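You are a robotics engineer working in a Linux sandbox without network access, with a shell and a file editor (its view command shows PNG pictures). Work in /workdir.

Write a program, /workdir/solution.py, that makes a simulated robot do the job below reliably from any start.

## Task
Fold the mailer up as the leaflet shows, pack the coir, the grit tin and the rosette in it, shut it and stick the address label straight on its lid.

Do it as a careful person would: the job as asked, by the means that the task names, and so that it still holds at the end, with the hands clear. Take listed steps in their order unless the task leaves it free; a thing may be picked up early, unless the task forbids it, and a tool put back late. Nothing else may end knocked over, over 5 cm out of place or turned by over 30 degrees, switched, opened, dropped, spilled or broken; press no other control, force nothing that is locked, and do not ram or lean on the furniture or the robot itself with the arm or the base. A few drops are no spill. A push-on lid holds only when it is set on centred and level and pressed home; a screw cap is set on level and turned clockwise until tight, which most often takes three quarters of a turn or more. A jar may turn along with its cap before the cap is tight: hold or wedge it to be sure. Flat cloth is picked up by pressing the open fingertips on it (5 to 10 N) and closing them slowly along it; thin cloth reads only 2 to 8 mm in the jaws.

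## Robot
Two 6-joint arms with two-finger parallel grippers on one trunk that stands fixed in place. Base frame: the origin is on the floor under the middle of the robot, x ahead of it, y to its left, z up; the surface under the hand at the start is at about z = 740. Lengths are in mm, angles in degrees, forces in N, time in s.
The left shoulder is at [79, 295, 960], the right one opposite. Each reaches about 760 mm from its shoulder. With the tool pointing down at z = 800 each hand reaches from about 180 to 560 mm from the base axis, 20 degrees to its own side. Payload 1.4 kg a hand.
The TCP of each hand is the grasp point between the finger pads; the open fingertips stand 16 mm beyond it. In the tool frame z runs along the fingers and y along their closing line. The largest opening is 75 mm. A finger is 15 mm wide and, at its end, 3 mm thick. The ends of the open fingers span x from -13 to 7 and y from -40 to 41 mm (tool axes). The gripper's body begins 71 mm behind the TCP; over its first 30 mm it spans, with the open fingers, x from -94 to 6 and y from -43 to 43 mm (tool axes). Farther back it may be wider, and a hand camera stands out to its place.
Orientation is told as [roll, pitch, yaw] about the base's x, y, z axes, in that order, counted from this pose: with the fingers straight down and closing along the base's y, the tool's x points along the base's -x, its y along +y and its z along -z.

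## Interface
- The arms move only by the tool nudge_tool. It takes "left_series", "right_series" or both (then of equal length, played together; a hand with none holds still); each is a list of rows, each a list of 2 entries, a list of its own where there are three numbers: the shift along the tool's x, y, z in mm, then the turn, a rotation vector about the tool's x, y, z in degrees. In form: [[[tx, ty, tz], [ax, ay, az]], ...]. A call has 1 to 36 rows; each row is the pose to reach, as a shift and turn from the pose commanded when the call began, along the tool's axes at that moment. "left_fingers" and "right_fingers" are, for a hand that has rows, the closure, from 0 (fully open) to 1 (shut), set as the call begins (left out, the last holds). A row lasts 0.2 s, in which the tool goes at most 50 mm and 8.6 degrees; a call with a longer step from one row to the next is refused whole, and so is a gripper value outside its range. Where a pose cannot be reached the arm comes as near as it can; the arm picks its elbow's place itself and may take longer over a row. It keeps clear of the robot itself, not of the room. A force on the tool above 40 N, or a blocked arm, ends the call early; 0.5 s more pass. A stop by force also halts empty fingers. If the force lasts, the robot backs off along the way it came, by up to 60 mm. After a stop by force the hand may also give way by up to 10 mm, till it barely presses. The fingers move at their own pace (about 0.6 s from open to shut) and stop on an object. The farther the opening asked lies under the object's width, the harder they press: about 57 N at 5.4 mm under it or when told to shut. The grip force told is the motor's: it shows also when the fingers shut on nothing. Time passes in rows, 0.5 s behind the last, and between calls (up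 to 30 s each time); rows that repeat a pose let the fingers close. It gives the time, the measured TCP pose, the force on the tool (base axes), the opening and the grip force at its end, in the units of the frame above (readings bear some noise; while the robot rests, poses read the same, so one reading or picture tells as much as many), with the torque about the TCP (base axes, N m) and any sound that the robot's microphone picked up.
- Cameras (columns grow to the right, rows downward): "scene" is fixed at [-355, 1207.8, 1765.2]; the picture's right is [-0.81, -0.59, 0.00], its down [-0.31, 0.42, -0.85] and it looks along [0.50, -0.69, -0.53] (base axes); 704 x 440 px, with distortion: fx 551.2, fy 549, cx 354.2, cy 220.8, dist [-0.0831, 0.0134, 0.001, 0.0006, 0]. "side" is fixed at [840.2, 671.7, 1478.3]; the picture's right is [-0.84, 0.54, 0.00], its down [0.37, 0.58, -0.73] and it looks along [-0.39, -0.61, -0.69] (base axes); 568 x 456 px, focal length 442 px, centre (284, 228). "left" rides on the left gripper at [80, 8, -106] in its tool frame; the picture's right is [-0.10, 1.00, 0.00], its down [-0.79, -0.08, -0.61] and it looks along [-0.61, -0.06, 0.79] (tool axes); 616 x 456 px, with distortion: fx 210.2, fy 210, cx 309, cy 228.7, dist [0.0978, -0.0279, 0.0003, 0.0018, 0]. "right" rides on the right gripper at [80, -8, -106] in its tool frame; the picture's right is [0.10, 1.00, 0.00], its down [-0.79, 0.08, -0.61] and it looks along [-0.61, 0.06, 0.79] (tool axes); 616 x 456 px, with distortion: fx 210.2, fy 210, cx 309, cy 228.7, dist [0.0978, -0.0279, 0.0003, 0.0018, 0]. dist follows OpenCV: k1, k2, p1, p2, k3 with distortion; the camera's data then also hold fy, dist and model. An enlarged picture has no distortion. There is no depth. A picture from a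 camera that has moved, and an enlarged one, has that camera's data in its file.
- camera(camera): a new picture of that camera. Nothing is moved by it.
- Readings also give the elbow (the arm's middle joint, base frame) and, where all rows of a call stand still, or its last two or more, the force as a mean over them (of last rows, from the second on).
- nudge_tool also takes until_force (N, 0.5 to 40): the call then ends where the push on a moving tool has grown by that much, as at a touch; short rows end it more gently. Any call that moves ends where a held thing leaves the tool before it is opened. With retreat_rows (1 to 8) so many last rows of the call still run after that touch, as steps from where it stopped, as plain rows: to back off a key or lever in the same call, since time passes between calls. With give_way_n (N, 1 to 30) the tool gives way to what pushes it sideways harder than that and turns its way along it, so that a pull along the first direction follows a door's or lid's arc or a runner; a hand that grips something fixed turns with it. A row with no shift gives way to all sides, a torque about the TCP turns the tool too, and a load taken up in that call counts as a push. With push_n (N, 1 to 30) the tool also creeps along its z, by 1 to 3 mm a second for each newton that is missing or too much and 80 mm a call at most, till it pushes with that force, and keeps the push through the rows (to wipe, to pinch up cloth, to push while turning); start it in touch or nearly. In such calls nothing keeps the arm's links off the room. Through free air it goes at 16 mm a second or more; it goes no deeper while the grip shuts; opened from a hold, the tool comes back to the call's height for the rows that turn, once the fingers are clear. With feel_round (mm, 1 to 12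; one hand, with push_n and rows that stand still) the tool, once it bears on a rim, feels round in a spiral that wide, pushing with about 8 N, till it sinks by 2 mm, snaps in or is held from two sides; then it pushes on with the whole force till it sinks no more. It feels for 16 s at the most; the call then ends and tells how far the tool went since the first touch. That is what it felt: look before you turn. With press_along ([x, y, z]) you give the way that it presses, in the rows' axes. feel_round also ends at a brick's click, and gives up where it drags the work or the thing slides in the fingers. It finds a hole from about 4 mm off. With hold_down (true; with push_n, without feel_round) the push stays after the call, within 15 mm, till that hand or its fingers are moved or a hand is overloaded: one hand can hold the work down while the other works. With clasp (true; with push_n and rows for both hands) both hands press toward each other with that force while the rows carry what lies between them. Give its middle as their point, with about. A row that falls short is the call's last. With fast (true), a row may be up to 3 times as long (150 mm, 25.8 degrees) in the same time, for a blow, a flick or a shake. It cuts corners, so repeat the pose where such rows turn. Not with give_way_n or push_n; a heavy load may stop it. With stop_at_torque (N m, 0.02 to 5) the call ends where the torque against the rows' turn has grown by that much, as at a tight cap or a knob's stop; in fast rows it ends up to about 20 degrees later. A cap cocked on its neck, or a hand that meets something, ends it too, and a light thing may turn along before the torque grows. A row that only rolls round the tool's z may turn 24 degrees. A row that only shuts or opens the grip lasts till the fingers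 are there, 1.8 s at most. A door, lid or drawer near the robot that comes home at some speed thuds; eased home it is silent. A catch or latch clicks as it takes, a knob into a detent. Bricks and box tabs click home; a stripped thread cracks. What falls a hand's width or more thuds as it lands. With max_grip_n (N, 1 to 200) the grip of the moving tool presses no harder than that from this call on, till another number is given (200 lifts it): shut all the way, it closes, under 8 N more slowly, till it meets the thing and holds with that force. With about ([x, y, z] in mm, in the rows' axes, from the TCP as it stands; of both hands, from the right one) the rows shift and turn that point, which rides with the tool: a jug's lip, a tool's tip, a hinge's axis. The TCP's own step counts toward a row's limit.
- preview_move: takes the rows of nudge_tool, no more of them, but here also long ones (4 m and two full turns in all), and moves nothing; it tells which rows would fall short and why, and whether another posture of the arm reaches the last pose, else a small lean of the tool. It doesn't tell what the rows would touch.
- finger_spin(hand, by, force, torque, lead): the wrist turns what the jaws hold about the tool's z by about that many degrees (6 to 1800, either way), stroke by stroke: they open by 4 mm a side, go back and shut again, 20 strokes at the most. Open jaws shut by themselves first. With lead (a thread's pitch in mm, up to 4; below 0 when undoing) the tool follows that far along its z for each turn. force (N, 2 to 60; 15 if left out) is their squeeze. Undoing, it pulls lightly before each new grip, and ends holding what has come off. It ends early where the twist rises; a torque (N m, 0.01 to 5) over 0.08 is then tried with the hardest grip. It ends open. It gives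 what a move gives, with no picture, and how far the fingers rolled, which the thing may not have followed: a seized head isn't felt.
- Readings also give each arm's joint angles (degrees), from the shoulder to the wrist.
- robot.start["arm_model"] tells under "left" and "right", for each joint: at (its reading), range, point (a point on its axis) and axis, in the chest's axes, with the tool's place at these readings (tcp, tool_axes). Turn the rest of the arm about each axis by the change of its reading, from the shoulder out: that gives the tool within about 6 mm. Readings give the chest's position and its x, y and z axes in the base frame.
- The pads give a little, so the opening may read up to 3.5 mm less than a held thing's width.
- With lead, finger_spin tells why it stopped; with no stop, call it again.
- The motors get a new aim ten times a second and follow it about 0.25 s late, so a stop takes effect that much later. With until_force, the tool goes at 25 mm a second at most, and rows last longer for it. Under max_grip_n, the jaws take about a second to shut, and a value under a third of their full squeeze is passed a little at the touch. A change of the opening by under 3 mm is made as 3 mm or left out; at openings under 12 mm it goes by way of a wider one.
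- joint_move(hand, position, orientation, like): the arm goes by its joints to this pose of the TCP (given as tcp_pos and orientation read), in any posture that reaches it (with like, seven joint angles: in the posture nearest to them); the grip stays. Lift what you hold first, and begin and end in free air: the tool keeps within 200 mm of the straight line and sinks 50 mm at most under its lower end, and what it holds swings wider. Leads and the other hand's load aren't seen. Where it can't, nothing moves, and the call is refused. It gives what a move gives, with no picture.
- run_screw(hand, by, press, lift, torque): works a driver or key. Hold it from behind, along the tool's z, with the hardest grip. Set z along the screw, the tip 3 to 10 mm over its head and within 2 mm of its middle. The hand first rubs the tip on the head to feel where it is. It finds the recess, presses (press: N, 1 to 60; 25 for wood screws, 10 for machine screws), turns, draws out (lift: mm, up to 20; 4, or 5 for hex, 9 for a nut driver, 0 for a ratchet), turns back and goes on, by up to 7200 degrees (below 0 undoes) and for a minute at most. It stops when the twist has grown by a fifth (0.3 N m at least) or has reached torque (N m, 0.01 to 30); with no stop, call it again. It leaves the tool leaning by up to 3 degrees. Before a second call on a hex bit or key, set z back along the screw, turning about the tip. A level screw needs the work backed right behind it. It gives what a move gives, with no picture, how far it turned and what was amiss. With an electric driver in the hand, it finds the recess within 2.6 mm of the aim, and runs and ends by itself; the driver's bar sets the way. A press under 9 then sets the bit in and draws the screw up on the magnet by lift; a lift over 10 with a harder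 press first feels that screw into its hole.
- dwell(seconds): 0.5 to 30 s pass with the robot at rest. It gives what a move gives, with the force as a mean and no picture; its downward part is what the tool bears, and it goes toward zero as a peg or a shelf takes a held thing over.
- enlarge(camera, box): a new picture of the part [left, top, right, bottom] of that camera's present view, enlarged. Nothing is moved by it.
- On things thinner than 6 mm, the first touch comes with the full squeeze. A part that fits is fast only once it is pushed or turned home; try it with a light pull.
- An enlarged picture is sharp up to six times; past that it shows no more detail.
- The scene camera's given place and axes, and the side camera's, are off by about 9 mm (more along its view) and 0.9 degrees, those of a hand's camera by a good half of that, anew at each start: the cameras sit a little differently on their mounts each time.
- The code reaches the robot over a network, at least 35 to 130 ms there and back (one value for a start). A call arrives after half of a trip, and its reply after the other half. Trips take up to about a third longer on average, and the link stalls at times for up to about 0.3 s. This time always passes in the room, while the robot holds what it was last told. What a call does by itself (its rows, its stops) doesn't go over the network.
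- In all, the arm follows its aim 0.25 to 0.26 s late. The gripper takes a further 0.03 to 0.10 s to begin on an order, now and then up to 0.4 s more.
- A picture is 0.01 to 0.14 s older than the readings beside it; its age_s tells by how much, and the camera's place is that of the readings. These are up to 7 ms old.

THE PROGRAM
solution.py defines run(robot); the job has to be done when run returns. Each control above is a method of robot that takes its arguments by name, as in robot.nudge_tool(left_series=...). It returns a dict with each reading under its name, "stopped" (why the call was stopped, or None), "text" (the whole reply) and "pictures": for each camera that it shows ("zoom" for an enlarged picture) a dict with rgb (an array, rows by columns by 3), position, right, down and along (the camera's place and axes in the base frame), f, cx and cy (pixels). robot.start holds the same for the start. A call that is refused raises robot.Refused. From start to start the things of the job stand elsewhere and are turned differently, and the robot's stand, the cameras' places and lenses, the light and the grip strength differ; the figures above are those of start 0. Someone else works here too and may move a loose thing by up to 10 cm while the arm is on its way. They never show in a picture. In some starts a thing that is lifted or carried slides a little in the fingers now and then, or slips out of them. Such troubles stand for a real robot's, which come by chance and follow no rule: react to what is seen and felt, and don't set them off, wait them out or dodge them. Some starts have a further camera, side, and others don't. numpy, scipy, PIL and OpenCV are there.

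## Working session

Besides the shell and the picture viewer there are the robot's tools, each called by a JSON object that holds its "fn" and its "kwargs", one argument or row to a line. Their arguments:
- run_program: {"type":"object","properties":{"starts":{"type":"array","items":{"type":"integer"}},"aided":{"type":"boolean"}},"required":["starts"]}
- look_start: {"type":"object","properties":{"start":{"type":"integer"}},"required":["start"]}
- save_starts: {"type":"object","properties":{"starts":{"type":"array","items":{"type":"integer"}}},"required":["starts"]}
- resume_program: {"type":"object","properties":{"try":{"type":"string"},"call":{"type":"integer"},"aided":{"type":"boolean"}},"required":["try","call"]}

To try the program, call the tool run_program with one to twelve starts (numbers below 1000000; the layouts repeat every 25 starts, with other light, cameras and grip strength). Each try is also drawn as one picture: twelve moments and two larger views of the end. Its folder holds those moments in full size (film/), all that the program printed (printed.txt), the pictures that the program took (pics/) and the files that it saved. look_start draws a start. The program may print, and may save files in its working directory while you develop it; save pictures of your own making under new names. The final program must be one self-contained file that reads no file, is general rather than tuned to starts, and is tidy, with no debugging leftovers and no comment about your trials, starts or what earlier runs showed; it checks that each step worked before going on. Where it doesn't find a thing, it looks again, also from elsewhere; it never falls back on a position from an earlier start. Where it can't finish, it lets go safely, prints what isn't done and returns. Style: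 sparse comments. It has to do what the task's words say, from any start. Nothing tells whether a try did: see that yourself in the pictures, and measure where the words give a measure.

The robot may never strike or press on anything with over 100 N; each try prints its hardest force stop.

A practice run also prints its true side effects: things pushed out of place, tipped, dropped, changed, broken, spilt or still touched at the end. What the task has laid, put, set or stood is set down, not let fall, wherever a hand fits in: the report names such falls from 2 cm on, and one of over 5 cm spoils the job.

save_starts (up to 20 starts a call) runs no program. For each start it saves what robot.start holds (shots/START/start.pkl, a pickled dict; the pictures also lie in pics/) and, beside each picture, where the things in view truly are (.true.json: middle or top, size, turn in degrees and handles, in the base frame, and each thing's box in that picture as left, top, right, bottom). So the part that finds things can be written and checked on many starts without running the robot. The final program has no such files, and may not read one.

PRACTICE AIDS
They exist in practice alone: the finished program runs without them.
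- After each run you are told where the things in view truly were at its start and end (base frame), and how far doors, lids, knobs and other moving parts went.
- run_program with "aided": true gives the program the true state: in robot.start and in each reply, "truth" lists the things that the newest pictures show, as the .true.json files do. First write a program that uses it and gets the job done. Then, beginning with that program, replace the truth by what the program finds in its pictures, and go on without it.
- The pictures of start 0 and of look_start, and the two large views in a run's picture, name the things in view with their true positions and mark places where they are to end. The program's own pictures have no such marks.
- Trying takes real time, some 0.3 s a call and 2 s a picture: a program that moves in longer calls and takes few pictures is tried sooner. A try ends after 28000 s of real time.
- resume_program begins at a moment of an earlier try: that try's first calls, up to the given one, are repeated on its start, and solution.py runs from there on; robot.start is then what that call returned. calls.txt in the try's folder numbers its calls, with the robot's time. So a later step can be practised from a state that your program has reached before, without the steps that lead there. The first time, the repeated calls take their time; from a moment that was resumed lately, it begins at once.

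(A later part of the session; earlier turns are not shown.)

```bash
cd /workdir && W=170 ./sg 180_start60 pack | head -150
```

```text
== pack /292 t=522
293 aside:353 trav L -26 262 114 F -2 0 2 w30
294 close_in:98 trav L 92 342 86 F -8 0 0 w67.9
295 SPY coir err [4.5 2.5] r0.3 [519.0, 324.0, 760.0] 0
296 fetch:346 go L 95 343 51 F -1 -1 3 w67.9
297 fetch:346 sett L 97 344 46 F -8 -1 2 w67.9
298 fetch:346 sett L 98 344 46 F -8 0 1 w67.9
299 fetch:346 go L 98 343 17 F 1 0 3 w67.9
300 fetch:346 feel L 99 344 11 F -3 0 3 w67.9
301 fetch:346 feel L 99 344 10 F -8 0 6 w67.9
302 fetch:348 go L 100 344 12 F -7 0 2 w67.9
303 fetch:348 jaws L 100 344 12 F -4 0 2 w43.3
304 fetch:349 go L 103 342 69 F 0 0 -5 w43.3
305 aside:353 trav L -19 267 104 F 6 0 -1 w43.3
306 aside:353 trav L -21 265 108 F 4 0 -2 w43.3
307 approach:72 trav L 3 -62 98 F -7 7 0 w43.3
308 approach:72 trav L 0 -61 100 F -3 3 -2 w43.3
309 put:356 LOOK L q0.35 err 0 -2 r-0.2 t0 Rbe=80/90
310 put:356 sett L 0 -60 101 F 1 -2 -3 w43.3
311 put:356 sett L 1 -61 106 F -1 1 -3 w43.3
312 put:358 go L -4 -59 16 F -1 1 1 w43.3
313 put:361 go L -3 -59 13 F -1 2 3 w43.3
314 put:362 jaws L -3 -58 12 F 0 0 2 w51.5
315 put:362 go L 1 -54 115 F 0 -1 -2 w51.5
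316 aside:353 trav L -19 260 123 F 6 -1 -1 w51.5
317 aside:353 trav L -24 264 114 F 3 -1 2 w51.5
318 close_in:98 trav L 10 355 86 F -5 -1 1 w74.9
319 close_in:98 trav L 14 354 83 F -7 0 0 w74.9
320 SPY grit tin err [3.3 1.3]  [437.0, 347.0, 760.0] 0
321 fetch:346 go L 17 354 49 F -1 1 3 w74.9
322 fetch:346 sett L 17 352 45 F -1 1 3 w74.9
323 fetch:346 go L 15 352 18 F 0 0 4 w74.9
324 fetch:346 sett L 15 351 16 F -4 0 1 w74.9
325 fetch:346 feel L 16 352 10 F -3 0 3 w74.9
326 fetch:346 feel L 16 351 10 F -5 0 8 w74.9
327 fetch:348 go L 17 351 11 F 0 1 0 w74.9
328 fetch:348 jaws L 18 352 11 F -2 0 1 w49.9
329 fetch:349 go L 20 350 69 F 0 1 -5 w49.9
330 aside:353 trav L -17 264 103 F 2 -1 -4 w49.9
331 aside:353 trav L -19 264 109 F 2 0 -4 w49.9
332 approach:72 trav L 1 3 99 F 2 0 1 w49.9
333 approach:72 trav L -1 9 101 F 7 -7 -1 w49.9
334 put:356 LOOK L q0.27 err 2 -5 r1.2 t0 Ltop=88/81 Linn=92/98
335 approach:72 trav L -2 51 101 F 8 -5 -2 w49.9
336 put:356 LOOK L q0.15 err 1 36 r4.8 t0 Ltop=88/81 Linn=92/98
337 approach:72 trav L -1 10 102 F -7 7 0 w49.9
338 put:356 LOOK L q0.29 err 2 -3 r1.9 t0 Ltop=88/81 Linn=92/98
339 approach:72 trav L -4 47 100 F 8 -6 -1 w49.9
340 approach:72 trav L 3 43 107 F -8 5 -2 w49.9
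341 put:356 LOOK L q0.22 err 1 52 r-0.3 t0 Ltop=87/81 Linn=92/98
the mailer does not stay put
342 pack:385 jaws L 3 43 108 F -6 4 -1 w62 !! heard: thud
343 pack:385 go L 3 43 108 F -7 5 0 w62
344 aside:353 trav L -16 266 120 F 6 -1 -1 w62
345 aside:353 trav L -23 266 112 F 5 1 -1 w62
346 approach:72 trav L -16 18 131 F -6 5 -1 w0
347 unpacked:365 LOOK L q0.48 err 2 -1 r0.2 t0 Ltop=88/81 Linn=92/98
348 SPY coir err [ 2.2 -1.6] r0.3 [405.0, -55.0, 754.0] 0
348 SPY grit tin err [ 0.1 -0.4]  [414.0, 44.0, 754.0] 0
348 SPY rosette None
349 scout:87 trav L -12 382 203 F -7 -1 -3 w0
350 scout:87 trav L -18 383 196 F 1 -1 3 w0
351 SPY grit tin None
352 scout:87 trav L -122 381 194 F 2 -2 2 w0
353 SPY grit tin None
354 scout:87 trav L 32 293 192 F -8 1 -2 w0
355 SPY grit tin None
356 scout:87 trav L -38 483 195 F 5 4 0 w0
357 SPY grit tin None
358 scout:87 trav L -74 372 195 F -7 -1 -2 w0
359 SPY grit tin None
360 scout:87 trav L 23 251 190 F -2 1 0 w0
361 SPY grit tin None
362 scout:87 trav L -133 263 190 F 5 -2 1 w0
363 SPY grit tin None
364 scout:87 trav L 49 411 193 F -6 -2 -2 w0
365 SPY grit tin None
366 scout:87 trav L -144 471 197 F -4 -2 0 w0
367 SPY grit tin None
368 scout:87 trav L -19 384 194 F 6 2 1 w0
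369 SPY rosette None
370 scout:87 trav L -125 381 194 F 1 -1 2 w0
371 SPY rosette err [-4.8  2.9]  [357.0, 370.0, 766.0] 0
372 aside:353 trav L -23 267 105 F -5 1 0 w0
373 close_in:98 trav L 12 351 78 F -7 0 0 w74.5
374 SPY grit tin None
375 close_in:100 go L 19 350 139 F 0 0 -2 w74.5
376 scout:87 trav L -18 380 193 F 0 0 -2 w0
377 SPY grit tin None
378 scout:87 trav L -123 381 195 F -2 -1 1 w0
379 SPY grit tin None
380 scout:87 trav L 33 295 191 F 1 1 1 w0
381 SPY grit tin None
382 scout:87 trav L -40 482 195 F 5 3 2 w0
383 SPY grit tin None
384 scout:87 trav L -74 371 192 F -6 -1 -3 w0
385 SPY grit tin None
386 scout:87 trav L 22 252 189 F 4 -1 2 w0
387 SPY grit tin None
388 scout:87 trav L -133 263 189 F 2 -1 -1 w0
389 SPY grit tin None
390 scout:87 trav L 49 412 193 F -6 -3 -1 w0
391 SPY grit tin None
392 scout:87 trav L -143 469 196 F -4 -2 -3 w0
393 SPY grit tin None
not found: grit tin
394 pack:385 jaws L -144 470 196 F -4 -2 -2 w12.1
395 pack:385 go L -144 470 196 F -4 -2 -2 w12.1
396 aside:353 trav L -23 268 104 F -6 1 0 w12.1
397 aside:353 trav L -16 264 110 F -6 1 0 w12.1
398 approach:72 trav L -13 16 128 F -6 5 -1 w0
399 approach:72 trav L -11 17 131 F 0 -1 -3 w0
400 unpacked:365 LOOK L q0.50 err 2 -1 r0.2 t0 Ltop=88/81
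401 SPY coir err [ 3.7 -1.5] r0.2 [405.0, -55.0, 754.0] 0
401 SPY grit tin err [ 1.9 -0. ]  [414.0, 44.0, 754.0] 0
401 SPY rosette None
402 scout:87 trav L -12 383 206 F -5 -2 -2 w0
403 scout:87 trav L -17 382 196 F 2 1 3 w0
404 SPY grit tin None
405 scout:87 trav L -123 380 196 F -6 -1 -2 w0
406 SPY grit tin None
407 scout:87 trav L 34 295 195 F -4 1 -1 w0
408 SPY grit tin None
409 scout:87 trav L -38 482 198 F 5 3 1 w0
410 SPY grit tin None
411 scout:87 trav L -72 373 196 F -6 -1 -2 w0
412 SPY grit tin None
413 scout:87 trav L 23 251 188 F 6 -2 1 w0
414 scout:87 trav L 30 253 195 F -5 0 -2 w0
415 SPY grit tin None
416 scout:87 trav L -129 268 196 F 5 -1 1 w0
417 SPY grit tin None
418 scout:87 trav L 54 415 202 F -2 -1 0 w0
419 SPY grit tin None
420 scout:87 trav L -138 473 204 F 0 0 2 w0
421 scout:87 trav L -148 472 197 F 6 3 2 w0
422 SPY grit tin None
423 scout:87 trav L -20 387 194 F 5 2 1 w0
424 SPY rosette None
425 scout:87 trav L -125 384 195 F -1 -1 0 w0
426 SPY rosette err [-3.8  3. ]  [357.0, 370.0, 766.0] 0
427 aside:353 trav L -25 271 107 F 0 0 1 w0
428 aside:353 trav L -17 266 109 F -6 2 0 w0
429 close_in:98 trav L 15 350 82 F -6 -1 0 w74.9
430 SPY grit tin None
431 close_in:100 go L 22 350 142 F 1 0 -2 w74.9
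432 scout:87 trav L -14 379 195 F 6 2 2 w0
433 SPY grit tin None
434 scout:87 trav L -119 378 198 F -2 -1 0 w0
435 scout:87 trav L -128 381 195 F 5 1 1 w0
```

```bash
cd /workdir && W=170 ./sg 180_start67 pack | head -90
```

```text
== pack /282 t=499
283 aside:353 trav L -17 262 111 F 0 -1 2 w39.5
284 close_in:98 trav L -186 273 80 F 4 0 0 w67.5
285 SPY coir err [2.1 2.6] r0.3 [224.0, 290.0, 760.0] 0
286 fetch:346 go L -187 274 57 F 0 -1 3 w67.5 !! left h..(row 2: the arm would meet the robot's body; short by 12.0 mm and 0.0 degrees)
287 fetch:346 go L -186 274 57 F -1 -1 2 w67.5 !! left h..(row 1: the arm would meet the robot's body; short by 10.0 mm and 0.0 degrees)
288 fetch:346 feel L -186 274 56 F 0 -1 2 w67.5 !! left h..(row 2: the arm would meet the robot's body; short by 0.0 mm and 0.0 degrees)
289 fetch:346 feel L -186 274 54 F 0 -1 3 w67.5 !! left h..(row 3: the arm would meet the robot's body; short by 0.0 mm and 0.0 degrees)
290 fetch:346 feel L -186 274 54 F -1 0 2 w67.5 !! left h..(row 1: the arm would meet the robot's body; short by 0.0 mm and 0.0 degrees)
a finger landed on the coir
291 pack:385 jaws L -185 274 54 F 0 0 3 w74.5
292 pack:385 go L -180 274 103 F 0 -1 -3 w74.5
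293 aside:353 trav L -16 263 110 F -6 0 0 w74.5
294 approach:72 trav L -15 20 138 F -7 5 0 w0
295 unpacked:365 LOOK L q0.49 err 1 -1 r0.1 t0 Ltop=88/79 Linn=92/100
296 SPY coir None
296 SPY grit tin None
296 SPY rosette None
297 scout:87 trav L -15 381 194 F -5 -2 -3 w0
298 SPY coir None
299 scout:87 trav L -122 378 194 F 1 -1 2 w0
300 SPY coir err [-0.7  2.9] r0.1 [224.0, 290.0, 760.0] 0
301 scout:87 trav L -18 381 194 F 2 2 1 w0
302 SPY grit tin None
303 scout:87 trav L -122 378 193 F -3 -1 0 w0
304 SPY grit tin err [-1.5  2.8]  [307.0, 309.0, 760.0] 0
305 scout:87 trav L -17 380 193 F 5 2 2 w0
306 SPY rosette err [3.  2.1]  [388.0, 325.0, 766.0] 0
307 aside:353 trav L -17 267 111 F -4 0 0 w0
308 close_in:98 trav L -188 271 80 F 4 1 1 w67.8
309 SPY coir err [1.8 2.3] r-0.5 [224.0, 290.0, 760.0] 0
310 fetch:346 go L -188 270 61 F -1 0 2 w67.8 !! left h..(row 2: the arm would meet the robot's body; short by 16.0 mm and 0.0 degrees)
311 fetch:346 go L -187 270 61 F 0 0 2 w67.8 !! left h..(row 1: the arm would meet the robot's body; short by 11.0 mm and 0.0 degrees)
312 fetch:346 feel L -188 270 60 F 0 0 2 w67.8 !! left h..(row 1: the arm would meet the robot's body; short by 0.0 mm and 0.0 degrees)
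a finger landed on the coir
313 pack:385 jaws L -188 270 60 F 2 1 1 w74.8
314 pack:385 go L -181 271 104 F 0 -2 -2 w74.8
315 aside:353 trav L -19 262 111 F -6 0 0 w74.8
316 approach:72 trav L -15 20 139 F -6 6 0 w0
317 unpacked:365 LOOK L q0.49 err 1 -1 r0.1 t0 Ltop=88/79 Linn=93/100
318 SPY coir None
318 SPY grit tin None
318 SPY rosette None
319 scout:87 trav L -14 381 194 F -6 -2 -2 w0
320 SPY coir None
321 scout:87 trav L -121 378 195 F 1 -2 2 w0
322 SPY coir err [-0.3  3.5] r0.3 [224.0, 290.0, 760.0] 0
323 scout:87 trav L -17 381 194 F 2 1 0 w0
324 SPY grit tin None
325 scout:87 trav L -122 378 193 F 2 0 1 w0
326 SPY grit tin err [-0.2  2.2]  [307.0, 309.0, 760.0] 0
327 scout:87 trav L -17 381 194 F 4 2 1 w0
328 SPY rosette err [2.7 1.9]  [388.0, 325.0, 766.0] 0
329 aside:353 trav L -17 265 113 F -1 1 2 w0
330 close_in:98 trav L -187 273 81 F 3 0 0 w68.5
331 SPY coir err [2.1 2.7] r-0.7 [224.0, 290.0, 760.0] 0
332 fetch:346 go L -189 271 62 F 0 0 2 w68.5 !! left h..(row 2: the arm would meet the robot's body; short by 15.0 mm and 0.0 degrees)
333 fetch:346 go L -188 271 62 F 0 0 3 w68.5 !! left h..(row 1: the arm would meet the robot's body; short by 12.0 mm and 0.0 degrees)
334 fetch:346 feel L -188 272 61 F -1 0 3 w68.5 !! left h..(row 1: the arm would meet the robot's body; short by 0.0 mm and 0.0 degrees)
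a finger landed on the coir
335 pack:385 jaws L -188 271 61 F 0 0 2 w75
336 pack:385 go L -182 272 104 F -1 -1 -3 w75
337 aside:353 trav L -17 261 112 F -6 0 0 w75
338 approach:72 trav L -17 19 138 F -4 4 0 w0
339 unpacked:365 LOOK L q0.51 err 1 -1 r0.0 t0 Ltop=88/79 Linn=93/100
340 SPY coir None
340 SPY grit tin None
340 SPY rosette None
341 scout:87 trav L -13 379 195 F -5 -2 -2 w0
342 SPY coir None
343 scout:87 trav L -121 377 194 F -3 -1 -1 w0
344 SPY coir err [0.1 2.7] r-0.2 [224.0, 290.0, 760.0] 0
345 scout:87 trav L -17 380 194 F 3 1 1 w0
346 SPY grit tin None
347 scout:87 trav L -121 376 192 F -3 -1 -1 w0
348 SPY grit tin err [-0.5  3.5]  [307.0, 309.0, 760.0] 0
349 scout:87 trav L -16 380 193 F 6 3 1 w0
350 SPY rosette err [2.7 1.8]  [388.0, 325.0, 766.0] 0
351 aside:353 trav L -16 265 112 F -1 0 2 w0
352 close_in:98 trav L -187 272 80 F 4 -1 0 w68.2
353 SPY coir err [1.3 2.6] r0.8 [224.0, 290.0, 760.0] 0
354 fetch:346 go L -188 272 59 F 2 1 1 w68.2 !! left h..(row 2: the arm would meet the robot's body; short by 14.0 mm and 0.0 degrees)
355 fetch:346 go L -187 272 60 F 5 1 0 w68.2 !! left h..(row 1: the arm would meet the robot's body; short by 11.0 mm and 0.0 degrees)
356 fetch:346 feel L -188 272 60 F 4 1 0 w68.2 !! left h..(row 1: the arm would meet the robot's body; short by 0.0 mm and 0.0 degrees)
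a finger landed on the coir
357 pack:385 jaws L -187 271 59 F -1 1 1 w75
358 pack:385 go L -180 272 104 F 0 -1 -4 w75
359 aside:353 trav L -17 264 111 F -6 1 0 w75
360 approach:72 trav L -13 20 138 F -7 4 -1 w0
361 unpacked:365 LOOK L q0.50 err 1 -1 r0.1 t0 Ltop=88/79 Linn=93/100
```

```bash
cd /workdir && cat mont.py | head -30; python3 mont.py 180_start60 309 334 336 338; cat see.py | sed -n 1,140p
```

```text
import sys,glob,pickle
from PIL import Image
from see import *
ims=[]
for a in sys.argv[1:]:
    if '_' in a: d=a; continue
    ims.append(Image.fromarray(pickle.load(open(sorted(glob.glob('runs/%s/looks/%03d*.pkl'%(d,int(a))))[0],'rb'))[1]))
c=2 if len(ims)<=4 else 3; w=616 if c==2 else 510; h=w*456//616
W=Image.new('RGB',(w*c,h*((len(ims)+c-1)//c)))
for j,i in enumerate(ims): W.paste(i.resize((w,h),Image.LANCZOS),((j%c)*w,(j//c)*h))
W.save('v/a.png')
from kin import *
class Cam:
    def __init__(s,p):
        s.rgb=p['rgb']; s.o=vec(*p['position'])
        s.R=Rotation.from_matrix(np.stack([p['right'],p['down'],p['along']],1)).as_matrix()
        s.f=vec(p['f'],p.get('fy',p['f'])); s.c=vec(p['cx'],p['cy']); s.dist=vec(*p.get('dist',[0]*5))
        I=np.log(s.rgb.astype(np.float32)+12); s.tone=I.mean(2); s.warm=I[...,0]-I[...,2]
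        grey=(cv2.blur(s.warm,(3,3))<.2)&(s.tone<4.8)
        s.arm=cv2.dilate(cv2.morphologyEx(grey.astype(np.uint8),cv2.MORPH_OPEN,np.ones((7,7))),np.ones((9,9)))
        s.img=np.dstack([s.tone,1.6*cv2.GaussianBlur(s.warm,(0,0),.7),s.arm.astype(np.float32)])
    def px(s,X):
        d=(X-s.o)@s.R; z=np.maximum(d[...,2],1); x,y=np.clip(d[...,0]/z,-1.9,1.9),np.clip(d[...,1]/z,-1.9,1.9)
        k1,k2,p1,p2,k3=s.dist; r=np.minimum(x*x+y*y,3.2); g=1+k1*r+k2*r*r+k3*r**3
        return np.stack([x*g+2*p1*x*y+p2*(r+2*x*x),y*g+p1*(r+2*y*y)+2*p2*x*y],-1)*s.f+s.c
    def ray(s,uv):
        K=np.array([[s.f[0],0,s.c[0]],[0,s.f[1],s.c[1]],[0,0,1]])
        n=cv2.undistortPointsIter(np.array(uv,float).reshape(-1,1,2),K,s.dist,None,None,(3,40,1e-8))[:,0]
        return (np.c_[n,np.ones(len(n))]@s.R.T).reshape(*np.shape(uv)[:-1],3)
    def on(s,uv,z): r=s.ray(uv); return s.o+r*(z-s.o[2])/r[...,2:]
    def at(s,uv,img=None):
        m=uv.reshape(len(uv),-1,2).astype(np.float32); img=s.img if img is None else img
        v=cv2.remap(img,m[...,0],m[...,1],cv2.INTER_LINEAR,borderValue=(0,0,1) if img is s.img else 0)
        return v.reshape(*uv.shape[:-1],*img.shape[2:])
def mirrored(P): return P+[(a,-b) for a,b in P[::-1]]
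# name: parent, a point of the hinge, its axis, the flat outline
PARTS={'base':(None,(0,0),(0,1,0),mirrored([(-64,103),(64,103)])),
 'front':('base',(-64,0),(0,1,0),mirrored([(-133.5,100),(-64,100)])),
 'back':('base',(64,0),(0,-1,0),mirrored([(64,100),(133,100)])),
 'lid':('back',(133,0),(0,-1,0),mirrored([(133,93),(258,93)])),
 'tuck':('lid',(258,0),(0,-1,0),mirrored([(258,87),(298,87),(309,84),(317,76),(320,65)]))}
for g,k in ((1,'left'),(-1,'right')):
    for n,(parent,b,P) in {
        'front ear':('front',100,[(-67,100),(-67,157),(-71,161),(-116,161),(-128.5,136),(-131,100)]),
        'back ear':('back',100,[(67,100),(67,157),(71,161),(116,161),(128.5,136),(131,100)]),
        'wing':('lid',93,[(135,93),(136,100),(144,117),(161,137),(188,154),(230,154),(251,93)]),
        'outer':('base',103,[(-66,103),(-66,173),(66,173),(66,103)]),
        'top':(k+' outer',172,[(-63,172),(-63,179),(63,179),(63,172)]),
        'inner':(k+' top',179,[(-62,179),(-58.5,246),(58.5,246),(62,179)])}.items():
        PARTS[k+' '+n]=(parent,(0,g*b),(g,0,0),[(a,g*v) for a,v in P])
NAMES=list(PARTS)
def chain(n): return [n]+chain(PARTS[n][0]) if n else []
MOVES=np.array([[m in chain(n) for m in NAMES] for n in NAMES])
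CUT,CREASE,SLOT=0,1,2
def edgelets():
    E=[]
    def add(i,u,v,kind,out):
        n=max(1,round(np.linalg.norm(v-u)/13))
        E.extend(np.r_[i,kind,u+(v-u)*(j+.5)/n,0,(v-u)/n,0,out,0] for j in range(n))
    def along(n,u,v): return all(abs(np.cross(np.r_[w-PARTS[n][1],0],PARTS[n][2])[2])<1.5 for w in (u,v))
    for i,n in enumerate(NAMES):
        P=np.array(PARTS[n][3],float)
        for u,v in zip(P,np.roll(P,-1,0)):
            out=unit([u[1]-v[1],v[0]-u[0]]); out*=np.sign(out@(u-P.mean(0)))
            if i and along(n,u,v): add(i,u,v,CREASE,out)
            elif np.linalg.norm(u-v)>7.5 and not any(PARTS[m][0]==n and along(m,u,v) for m in NAMES): add(i,u,v,CUT,out)
    for a in (-34,34):
        for b in (-96.7,96.7):
            add(0,vec(a-12,b),vec(a+12,b),SLOT,vec(0,1))
            for e in (-1,1): add(0,vec(a+13.2*e,b-1.2),vec(a+13.2*e,b+1.2),CUT,vec(-e,0))
    E=np.array(E)
    return E[:,0].astype(int),E[:,1].astype(int),E[:,2:5],E[:,5:8],E[:,8:]
PANEL,KIND,MID,SPAN,OUT=edgelets()
def sides(P):
    P=np.array(P,float); N=(np.roll(P,-1,0)-P)[:,::-1]*(1,-1); N/=np.linalg.norm(N,axis=1)[:,None]
    N*=np.sign(((P-P.mean(0))*N).sum(1))[:,None]
    return N,(N*P).sum(1)
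SIDES=[sides(PARTS[n][3]) for n in NAMES]
class Mailer:
    def __init__(s,o,R,A={}): s.o=vec(*o); s.R=np.array(R); s.A={n:A.get(n,0.) for n in NAMES}
    def copy(s): return Mailer(s.o,s.R,s.A)
    def panels(s):
        P={}
        for n,(parent,p,axis,_) in PARTS.items():
            Rp,tp=P[parent] if parent else (s.R,s.o+1.5*s.R[:,2]); Q=rv(vec(*axis)*s.A[n]); p=vec(*p,0)
            P[n]=Rp@Q,tp+Rp@(p-Q@p)
        return np.array([v[0] for v in P.values()]),np.array([v[1] for v in P.values()])
    def edges(s,eye):
        "middles and spans of the edge pieces, on the faces that are turned to the eye"
        Q,t=s.panels(); Qe=Q[PANEL]; turn=lambda V:np.einsum('nij,nj->ni',Qe,V)
        X=turn(MID)+t[PANEL]; N=Qe[:,:,2]
        return X+1.5*N*np.sign(((eye-X)*N).sum(1))[:,None],turn(SPAN)
    def hidden(s,eye,X,slack=5):
        out=np.zeros(len(X),bool); far=np.linalg.norm(X-eye,axis=1)
        for Q,t,(N,c) in zip(*s.panels(),SIDES):
            e=(eye-t)@Q; x=(X-t)@Q; k=e[2]/(e[2]-x[:,2]+1e-9); hit=e[:2]+(x[:,:2]-e[:2])*k[:,None]
            out|=(k>0)&((1-k)*far>slack)&(abs(x[:,2])>1.6)&((hit@N.T-c).max(1)<1.5)
        return out
def smooth(P,sigma,order=0):
    return gaussian_filter1d(P,sigma,1,order=order,mode='nearest')
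def profiles(cam,box,reach):
    "for each visible edge piece, how much the picture looks like it at each distance across it"
    X,T=box.edges(cam.o); U=cam.px(X[:,None]+T[:,None]*np.linspace(-.4,.4,7)[:,None]); u=U[:,3]; t=U[:,6]-U[:,0]
    size=np.linalg.norm(t,axis=1); n=t[:,::-1]*(1,-1)/(size[:,None]+1e-9); H,W=cam.tone.shape
    ok=~box.hidden(cam.o,X)&(abs(u-(W/2,H/2))<(W/2-4,H/2-4)).all(1)&((X-cam.o)@cam.R[:,2]>30)&(size>.5)
    i=np.flatnonzero(ok); d=np.arange(-reach,reach+.1,.5)
    if not len(i): return i,u[i],n[i],d,np.zeros((0,len(d))),0
    P=cam.at(U[i,None]+n[i,None,None]*d[:,None,None]).mean(2)
    step=2*np.linalg.norm(smooth(P[...,:2],1.6,1),axis=2)
    scale=np.linalg.norm(cam.px(X[i]+box.panels()[0][PANEL[i]].transpose(0,2,1)[:,0]*OUT[i,:1]+box.panels()[0][PANEL[i]].transpose(0,2,1)[:,1]*OUT[i,1:2])-u[i],axis=1)
    widths=np.array([2.5,4,6,9]); pick=abs(np.log(widths/(4.5*scale[:,None]+1e-3))).argmin(1)
    valley=np.stack([w*w*smooth(P[...,0],w,2) for w in widths])[pick,np.arange(len(i))]
    flat=(KIND[i]==SLOT)|(KIND[i]==CREASE)&(abs(np.array(list(box.A.values())))[PANEL[i]]<15)
    g=np.where(flat[:,None],np.maximum(valley,0)/np.where(KIND[i]==SLOT,.12,.02)[:,None],step/.05)
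    peak=(g>=np.roll(g,1,1))&(g>np.roll(g,-1,1))&(smooth(P[...,2],2)<.02)
    apart=u[i,None]-u[i]; across=abs((apart*n[i]).sum(2)); along=abs((apart*t[i]).sum(2))/size[i]
    piled=((across<2.5)&(along<.3*(size[i]+size[i,None]))&(abs(n[i]@n[i].T)>.9)).sum(1)
    return i,u[i],n[i],d,peak*g*g/(1+g*g)*(np.minimum(1,.3+size[i]/8)/piled)[:,None],((cam.at(u[i,None])[:,0,2]<.1)/piled).sum()
def twists(box,X,i):
    "motion of points of the panels for a unit of each of the mailer's parameters"
    Q,t=box.panels(); J=np.zeros((len(X),3,5+len(NAMES))); J[:,:,:3]=np.eye(3)
    for k in range(3): J[:,:,3+k]=np.cross(np.eye(3)[k],X-box.o)*np.pi/180
    for k,n in enumerate(NAMES[1:],1):
        J[:,:,5+k]=np.cross(Q[k]@PARTS[n][2],X-t[k]-Q[k]@(*PARTS[n][1],0))*np.pi/180*MOVES[PANEL[i],k][:,None]
    return J
def grad(cam,X,n): return np.stack([((cam.px(X+e*.1)-cam.px(X))*n).sum(1)*10 for e in np.eye(3)],1)
def fit(cam,box,B,sigmas=(6,4,2.5,1.5,1,.8),z=None):
    """Moves the mailer onto the picture's edges. The columns of B are the changes of
    (x, y, z, turn about x, y, z, hinge angles) that one standard deviation allows."""
    z=np.zeros(B.shape[1]) if z is None else z; now=moved(box,B@z)
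    for sigma in sigmas:
        i,u,n,d,g,count=profiles(cam,now,int(2.5*sigma+8))
        if len(i)<8: return box,0.,0
        X=now.edges(cam.o)[0][i]; J=np.einsum('ni,nij->nj',grad(cam,X,n),twists(now,X,i))@B; z0=z
        for _ in range(6):
            w=g*np.exp(-.5*((d-(J@(z-z0))[:,None])/sigma)**2); total=w.sum(1)
            aim=(w@d)/(total+1e-9)+J@z0; k=total/(total+.3)/max(sigma,1.5)**2
            z=np.linalg.solve(J.T*k@J+np.eye(len(z)),J.T*k@aim)
        now=moved(box,B@z)
    good=(g*np.exp(-.5*((d-(J@(z-z0))[:,None])/sigma)**2)).max(1)
    now.info=J.T*k@J; now.good=(i,good); now.z=z; now.res=aim-J@z; now.u=u
    return now,good.sum()-z@z/4,count
def moved(box,v): return Mailer(box.o+v[:3],rv(v[3:6])@box.R,{n:box.A[n]+a for n,a in zip(NAMES,np.r_[0,v[6:]])})
def about(box,point,shift,turn):
    "parameter changes for shifts and for turns about a point"
    B=np.zeros((5+len(NAMES),6)); B[:3,:3]=np.eye(3)*shift; B[3:6,3:]=np.eye(3)*turn
    B[:3,3:]=np.cross(np.eye(3),box.o-point).T*np.radians(turn)
    return B
def likeness(cam,box):
    i,u,n,d,g,count=profiles(cam,box,6)
    return (g*np.exp(-d*d/4)).max(1,initial=0).sum()-.15*count
```

View /workdir/v/a.png

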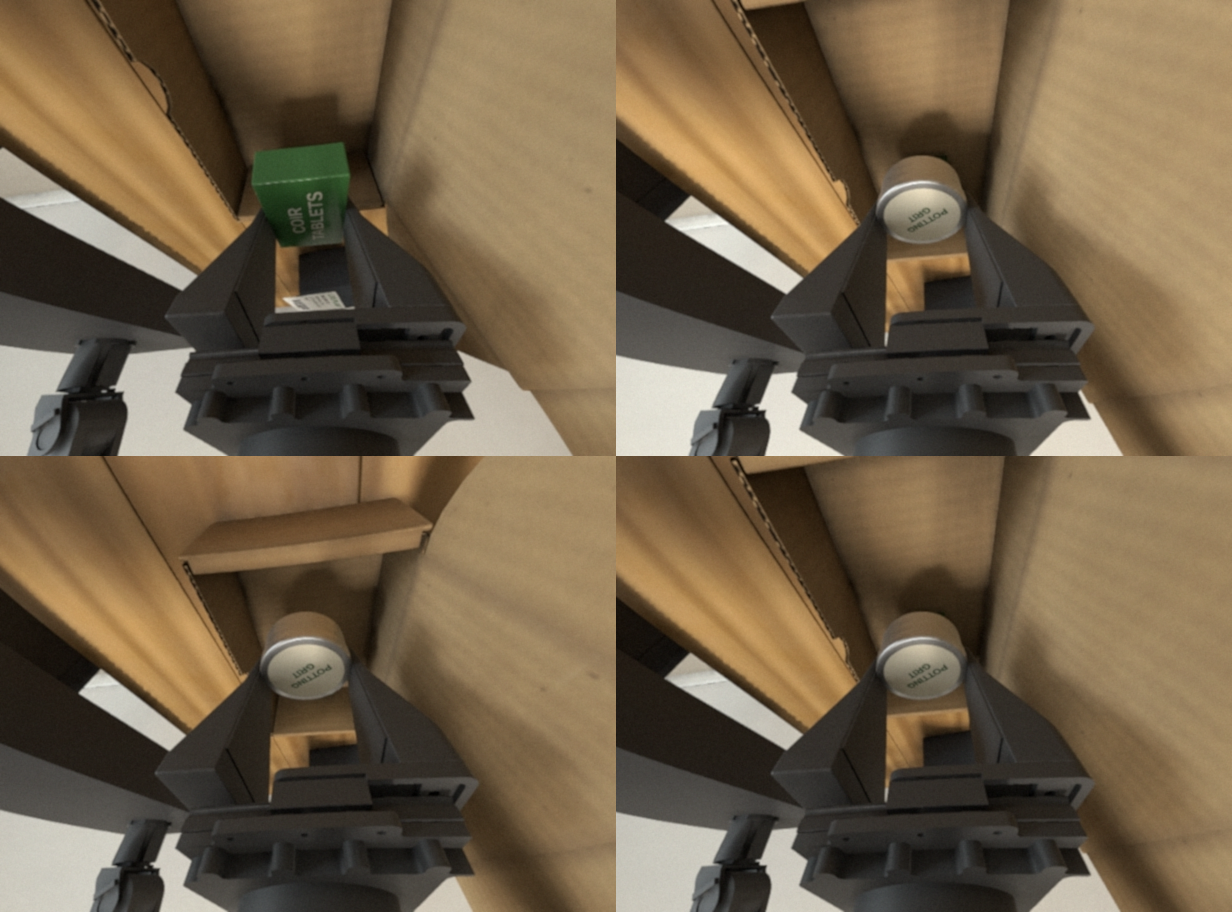

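```bash
cd /workdir && W=190 ./sg 180_start61 turn_box | head -150
```

```text
== turn_box /530 t=950
531 park:5 go L -39 215 170 F -4 0 -1 w35.2 R -51 217 171 F 2 0 -1 w0
532 park:6 trav L -92 286 173 F 4 -1 1 w35.2 R -95 310 176 F 0 0 -3 w0
533 close_in:98 trav R -60 309 169 F 4 0 1 w0
534 SPY label err [-1.8  0.5] r0.3 [365.0, -290.0, 815.0] 0
35 [35, 30, 15, 25] wall -585 [ 372.4 -286.1  740. ] 12.253071104520572
[410.  30. 740.] 4 -19.2
539 drag:32 trav L 6 74 159 F -8 4 -1 w0 R 1 79 163 F -8 4 -2 w0
540 drag:32 LOOK L q0.35 err 2 -5 r0.5 t0 lid=90/78
541 drag:34 go L 1 74 85 F -1 1 5 w0 R 1 85 87 F 0 0 3 w0
542 drag:35 feel L 1 73 77 F -1 1 4 w0
543 drag:35 feel L 1 73 72 F -1 1 5 w0
544 drag:35 feel L 1 73 71 F 0 1 9 w0
545 drag:35 feel R 1 85 71 F -1 0 2 w0
546 drag:35 feel R -1 84 69 F 0 1 9 w0
547 drag:40 shif L 4 77 70 F -1 0 10 w0 R 0 81 70 F -7 8 8 w0 x=400 y=20 yaw=1
548 drag:40 shif L 4 78 70 F -2 -1 9 w0 R 2 76 71 F -10 8 9 w0 x=403 y=24
549 drag:42 shif L 10 82 129 F 1 -1 -1 w0 R 22 62 132 F 2 1 -3 w0 y=27
550 drag:43 trav L -64 219 173 F 4 0 1 w0 R -46 217 174 F 6 -1 0 w0
551 drag:43 trav L -65 216 172 F -4 0 -1 w0 R -41 216 172 F -6 0 -2 w0
552 drag:43 LOOK L q0.43 err 0 -2 r-0.6 t0 
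[404.8  24.6 740. ] 0.31750159761209734 -25.04626101574614
553 park:5 go L -65 216 172 F -3 1 -1 w0 R -41 216 172 F -6 0 -1 w0
554 park:6 trav L -102 273 177 F 0 1 -4 w0 R -110 320 180 F 5 0 1 w0
555 park:6 trav L -103 275 176 F 3 -1 1 w0 R -114 326 176 F 3 -1 2 w0
556 close_in:98 trav R -76 324 165 F 6 0 2 w0
557 SPY label err [-1.2  0.3] r0.2 [365.0, -290.0, 815.0] 0
35 [35, 30, 15, 25] wall -585 [ 373.  -286.4  740. ] 12.148699718549054
== peel /561 t=980
562 peel:515 trav R -80 380 132 F 0 -1 4 w36 lab 1 0 75 r-1 t0 [814.0, 816.0]
563 peel:515 trav R -82 378 88 F 0 -3 4 w36 !! the right forearm leant on something, up to 5 N
564 peel:515 sett R -78 377 87 F -2 -4 3 w36 !! the right forearm leant on something, up to 5 N
565 peel:515 sett R -77 377 86 F -1 -1 1 w36
566 peel:515 go R -58 360 75 F -1 0 2 w36
567 peel:515 sett R -59 357 74 F 1 4 -4 w36
568 peel:515 sett R -59 357 76 F 0 4 -4 w36
569 peel:516 go R -58 358 80 F 0 1 -4 w14 lab 1 0 77 r-1 t0 [814.0, 821.0]
570 peel:516 jaws R -58 358 80 F -1 -3 0 w0.1 lab 1 0 81 r-1 t0 [814.0, 828.0]
571 peel:518 go R -57 358 83 F 1 3 -6 w0.1 lab 1 0 82 r-1 t3 [814.0, 831.0]
572 peel:518 go R -58 356 91 F 1 3 -4 w0.1 lab 1 0 87 r-1 t18 [814.0, 839.0]
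573 peel:520 go R -56 358 102 F 0 -1 0 w0.1 lab 1 0 93 r-0 t21 [815.0, 850.0]
574 peel:520 go R -56 357 108 F 1 3 -4 w0.1 lab 0 0 95 r1 t26 [815.0, 856.0]
575 peel:521 go R -55 356 158 F -1 2 -4 w0.1 lab -3 -1 139 r5 t38 [847.0, 911.0]
== stick /575 t=1000
576 approach:72 trav L -57 217 171 F -2 0 1 w0
577 stick:531 LOOK L q0.45 err 2 0 r-0.2 t0 lid=89/79 tuck=86/99
578 offer:532 trav R -31 114 150 F -1 1 4 w0.1 x=407 y=104 yaw=7
579 offer:532 go R -31 116 130 F -2 1 5 w0
580 offer:532 sett R -36 114 135 F 2 0 -5 w0.1
581 offer:532 sett R -37 116 136 F 3 -1 -6 w0.1
582 stick:533 trav L 53 18 173 F -10 4 -2 w0 lab -41 -105 106 r87 t87 [793.0, 899.0]
slip costs [np.float64(59.97778275891211)]
slip None
584 stick:536 trav L -41 144 169 F 5 -1 1 w0 R -36 115 181 F 1 -1 -6 w0.1 lab -12 -75 167 r-2 t39 [876.0, 938.0]
585 stick:536 trav R -121 382 192 F -5 -1 -2 w0.1 lab -127 -380 144 r91 t87 [816.0, 952.0]
586 stick:536 trav R -126 386 186 F 3 -1 3 w0.1 lab -133 -383 138 r91 t89 [810.0, 946.0]
588 offer:532 trav R -40 121 148 F 1 1 2 w0.1 y=109
589 offer:532 go R -42 121 132 F 0 2 5 w0.1
590 offer:532 sett R -38 118 137 F -1 2 -6 w0.1
591 offer:532 sett R -37 117 137 F -2 2 4 w0.1
592 stick:538 trav L 53 15 174 F -9 4 -2 w0 lab -16 -108 107 r23 t63 [807.0, 888.0]
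593 stick:540 go R -38 118 126 F 0 1 6 w0.1 lab -14 -108 102 r10 t52 [806.0, 877.0]
594 stick:540 sett R -38 118 127 F 0 1 -1 w0.1 lab -14 -108 102 r11 t53 [806.0, 877.0]
595 stick:540 go R -45 114 88 F -1 2 -4 w0.1 lid=84 tuck=95 yaw=9 lab -40 -96 113 r18 t78 [820.0, 885.0]
596 stick:541 trav L 15 -82 116 F 2 -2 1 w0 lab -40 -96 112 r18 t78 [820.0, 885.0]
597 dab:528 go L 11 -78 78 F -1 1 4 w0 lid=88 tuck=92 lab -41 -96 107 r17 t82 [814.0, 881.0]
598 dab:528 feel L 11 -78 73 F 2 0 11 w0 lid=91 tuck=88 lab -31 -89 104 r6 t91 [810.0, 879.0]
599 dab:528 feel L 10 -79 73 F 3 -2 14 w0 lab -30 -87 104 r5 t92 [810.0, 879.0]
600 dab:528 shif L 16 -83 92 F 1 0 -2 w0 lab -30 -84 104 r4 t95 [810.0, 879.0]
601 dab:528 go L 12 -118 86 F 1 1 2 w0
602 dab:528 feel L 12 -120 61 F 0 1 3 w0
603 dab:528 feel L 13 -123 51 F -1 0 5 w0
604 dab:528 feel L 14 -125 43 F -1 0 5 w0 lab -28 -83 105 r4 t95 [810.0, 879.0]
605 dab:528 feel L 15 -128 34 F -1 0 5 w0 y=111 lab -29 -84 105 r2 t95 [811.0, 880.0]
606 dab:528 feel L 15 -132 26 F -1 -1 6 w0 lab -26 -85 106 r-1 t97 [811.0, 880.0]
607 dab:528 feel L 14 -136 18 F -1 -1 6 w0 lid=89 tuck=90 y=117 lab -25 -87 106 r-6 t100 [812.0, 880.0]
608 dab:528 shif L 13 -131 40 F 6 -8 -2 w0 lab -24 -88 106 r-7 t102 [812.0, 880.0]
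609 stick:541 go L -12 -122 80 F 6 -5 0 w0 lab -24 -88 106 r-8 t102 [812.0, 880.0]
610 stick:541 hold L -12 -122 66 F 2 -1 2 w0
611 stick:541 hold L -11 -122 57 F -1 1 3 w0 lab -24 -88 106 r-8 t102 [812.0, 879.0]
612 stick:541 hold L -11 -123 50 F 1 0 6 w0
613 stick:541 hold L -9 -126 43 F 0 0 4 w0
614 stick:541 hold L -8 -127 36 F 0 0 4 w0 lab -24 -88 106 r-9 t103 [812.0, 879.0]
615 stick:541 hold L -8 -128 32 F -1 0 6 w0 lab -24 -88 106 r-9 t104 [812.0, 879.0]
616 stick:541 hold L -10 -132 23 F 2 -4 3 w0 lid=87 tuck=92 x=404 y=129 lab -25 -98 101 r-17 t126 [814.0, 868.0]
617 stick:541 hold L -9 -136 14 F 4 -9 3 w0 y=137 lab -33 -104 97 r-15 t134 [813.0, 861.0]
618 stick:541 hold L -10 -138 12 F 1 -7 13 w0 lab -34 -105 95 r-17 t135 [811.0, 858.0]
619 stick:542 jaws R -44 157 78 F 1 -1 -3 w12.1 x=402 y=150 yaw=7 lab -40 -112 90 r-12 t150 [807.0, 853.0]
620 stick:542 hold L -9 -140 4 F -4 2 10 w0 lab -40 -112 90 r-13 t149 [807.0, 854.0]
621 stick:542 hold L -8 -140 3 F 2 -2 19 w0 lab -39 -110 88 r-13 t152 [804.0, 851.0]
622 stick:542 go R -73 176 93 F 1 0 -6 w12.1 lab -42 -107 71 r-20 t143 [767.0, 855.0]
623 stick:542 unho L -11 -135 18 F 1 -1 -4 w0 y=153 lab -36 -113 92 r-19 t109 [771.0, 893.0]
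624 stick:542 go R -71 192 148 F 0 -1 -1 w12.1 lab -37 -113 92 r-20 t109 [771.0, 894.0]
625 stick:542 trav R -78 336 171 F -4 -1 -1 w12.1 lab -37 -113 92 r-21 t107 [771.0, 894.0]
== press /625 t=1079
626 press:544 trav L -8 -128 121 F -1 0 -3 w0 lab -46 -97 192 r-43 t118 [871.0, 992.0]
627 dab:528 go L -9 -126 86 F -2 1 2 w0 lab -45 -94 158 r-43 t118 [838.0, 959.0]
628 dab:528 feel L -8 -126 61 F -1 0 3 w0 lab -45 -94 133 r-43 t118 [813.0, 933.0]
629 dab:528 feel L -7 -126 46 F -1 0 3 w0 lab -44 -94 118 r-43 t118 [798.0, 918.0]
630 dab:528 feel L -7 -128 32 F -1 0 5 w0 lab -43 -92 104 r-65 t111 [785.0, 904.0]
631 dab:528 feel L -7 -132 20 F -1 -1 6 w0 lid=84 tuck=95 y=156 lab -43 -94 95 r-67 t115 [775.0, 894.0]
632 dab:528 feel L -7 -132 19 F -2 0 13 w0 lab -42 -95 95 r-68 t114 [775.0, 896.0]
633 dab:528 shif L -6 -131 38 F -1 0 -4 w0 lab -41 -91 111 r-71 t112 [788.0, 914.0]
634 dab:528 go L 28 -97 83 F 0 -1 2 w0 lab -8 -58 158 r-71 t112 [835.0, 960.0]
635 dab:528 feel L 26 -97 73 F 0 0 9 w0 lid=91 tuck=90 lab -10 -57 149 r-71 t112 [826.0, 952.0]
636 dab:528 feel L 26 -97 73 F 2 -1 14 w0
637 dab:528 shif L 28 -99 93 F 0 0 -3 w0 lab -8 -58 166 r-71 t112 [843.0, 968.0]
638 dab:528 go L -6 -94 82 F 2 -1 3 w0 lab -39 -52 157 r-71 t112 [834.0, 959.0]
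639 dab:528 feel L -6 -94 72 F 1 1 11 w0 lab -40 -52 148 r-71 t112 [825.0, 950.0]
640 dab:528 feel L -6 -94 72 F 2 1 15 w0
641 dab:528 shif L -3 -95 93 F 0 0 -4 w0 lab -38 -54 166 r-71 t112 [844.0, 969.0]
642 dab:528 go L -38 -93 84 F 0 1 3 w0 lab -71 -52 158 r-71 t113 [836.0, 961.0]
643 dab:528 feel L -39 -93 71 F 1 1 10 w0 lab -72 -52 146 r-71 t112 [824.0, 949.0]
644 dab:528 feel L -39 -93 71 F 0 2 16 w0 lab -72 -52 147 r-70 t112 [824.0, 949.0]
645 dab:528 shif L -36 -96 94 F 2 0 -4 w0 lab -71 -55 167 r-70 t112 [844.0, 969.0]
646 dab:528 go L -44 -161 82 F 1 1 3 w0 lab -77 -119 155 r-70 t113 [833.0, 958.0]
647 dab:528 feel L -44 -161 58 F 0 1 3 w0 lab -77 -119 131 r-71 t113 [809.0, 934.0]
648 dab:528 feel L -44 -161 43 F 0 0 3 w0 lab -77 -119 116 r-71 t113 [793.0, 918.0]
649 dab:528 feel L -44 -161 28 F 0 1 3 w0 lab -77 -120 101 r-71 t113 [778.0, 903.0]
650 dab:528 feel L -44 -162 12 F 0 0 3 w0 lab -77 -120 85 r-71 t113 [762.0, 887.0]
651 dab:528 feel L -45 -161 4 F 0 1 9 w0 lab -77 -120 79 r-70 t113 [756.0, 881.0]
652 dab:528 feel L -44 -161 5 F -3 4 15 w0
653 dab:528 shif L -42 -163 25 F 0 0 -4 w0 lab -76 -121 96 r-70 t113 [774.0, 899.0]
654 dab:528 go L -41 -127 85 F -1 0 3 w0 lab -78 -89 158 r-70 t112 [836.0, 961.0]
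655 dab:528 feel L -42 -127 60 F -1 0 3 w0 lab -78 -88 134 r-70 t112 [811.0, 936.0]
656 dab:528 feel L -42 -127 44 F -1 0 3 w0 lab -77 -88 118 r-70 t112 [796.0, 921.0]
657 dab:528 feel L -39 -129 30 F -1 0 3 w0 lab -95 -73 61 r-7 t139 [755.0, 846.0]
658 dab:528 feel L -39 -132 20 F 0 -1 7 w0 y=159 lab -93 -55 37 r0 t127 [740.0, 815.0]
659 dab:528 feel L -39 -132 19 F -3 1 14 w0 lab -93 -55 37 r0 t127 [740.0, 814.0]
660 dab:528 shif L -40 -131 38 F 2 -1 -3 w0
661 press:545 go L -37 -133 131 F 1 -1 -3 w0
662 approach:72 trav L -40 90 173 F 5 0 1 w0
663 press:545 LOOK L q0.08 err -4 -127 r-5.6 t0 
664 approach:72 trav L -52 216 175 F -5 -2 -3 w0
665 press:545 LOOK L q0.40 err 0 1 r-0.1 t0 
label None
FAILED press the label is not seen straight on the lid
  ALL front 89 | back 91 | lid 91 | tuck 89 | left front ear 90 | left back ear 90 | left wing 89 | left outer 90 | left top 88 | left inner 91 | right front ear 90 | right back ear 90 | rig
669 release:559 go L -52 221 208 F 1 -1 -2 w0
670 release:557 jaws R -80 342 172 F 0 0 0 w40
671 release:559 go R -81 346 204 F 0 0 -3 w40
672 approach:72 trav R -63 215 176 F -5 2 -2 w0
673 approach:72 trav R -56 213 171 F -7 2 -2 w0
674 take_stock:565 LOOK R q0.40 err 2 -1 r-0.0 t0 back=91/91? lid=90/91? tuck=87/89? Lwin=91/89 Rwin=73/89
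675 approach:72 trav L -57 213 173 F -3 1 1 w0
676 take_stock:565 LOOK L q0.39 err 1 0 r-0.2 t0 back=92/91? lid=89/91? tuck=87/89? Lwin=93/89 Rwin=74/89
== press /676 t=1157
677 press:544 trav L -2 -5 127 F -6 3 -1 w0
678 press:544 trav L -1 -1 123 F -1 0 3 w0
679 dab:528 go L -1 -1 81 F 0 -1 4 w0
```

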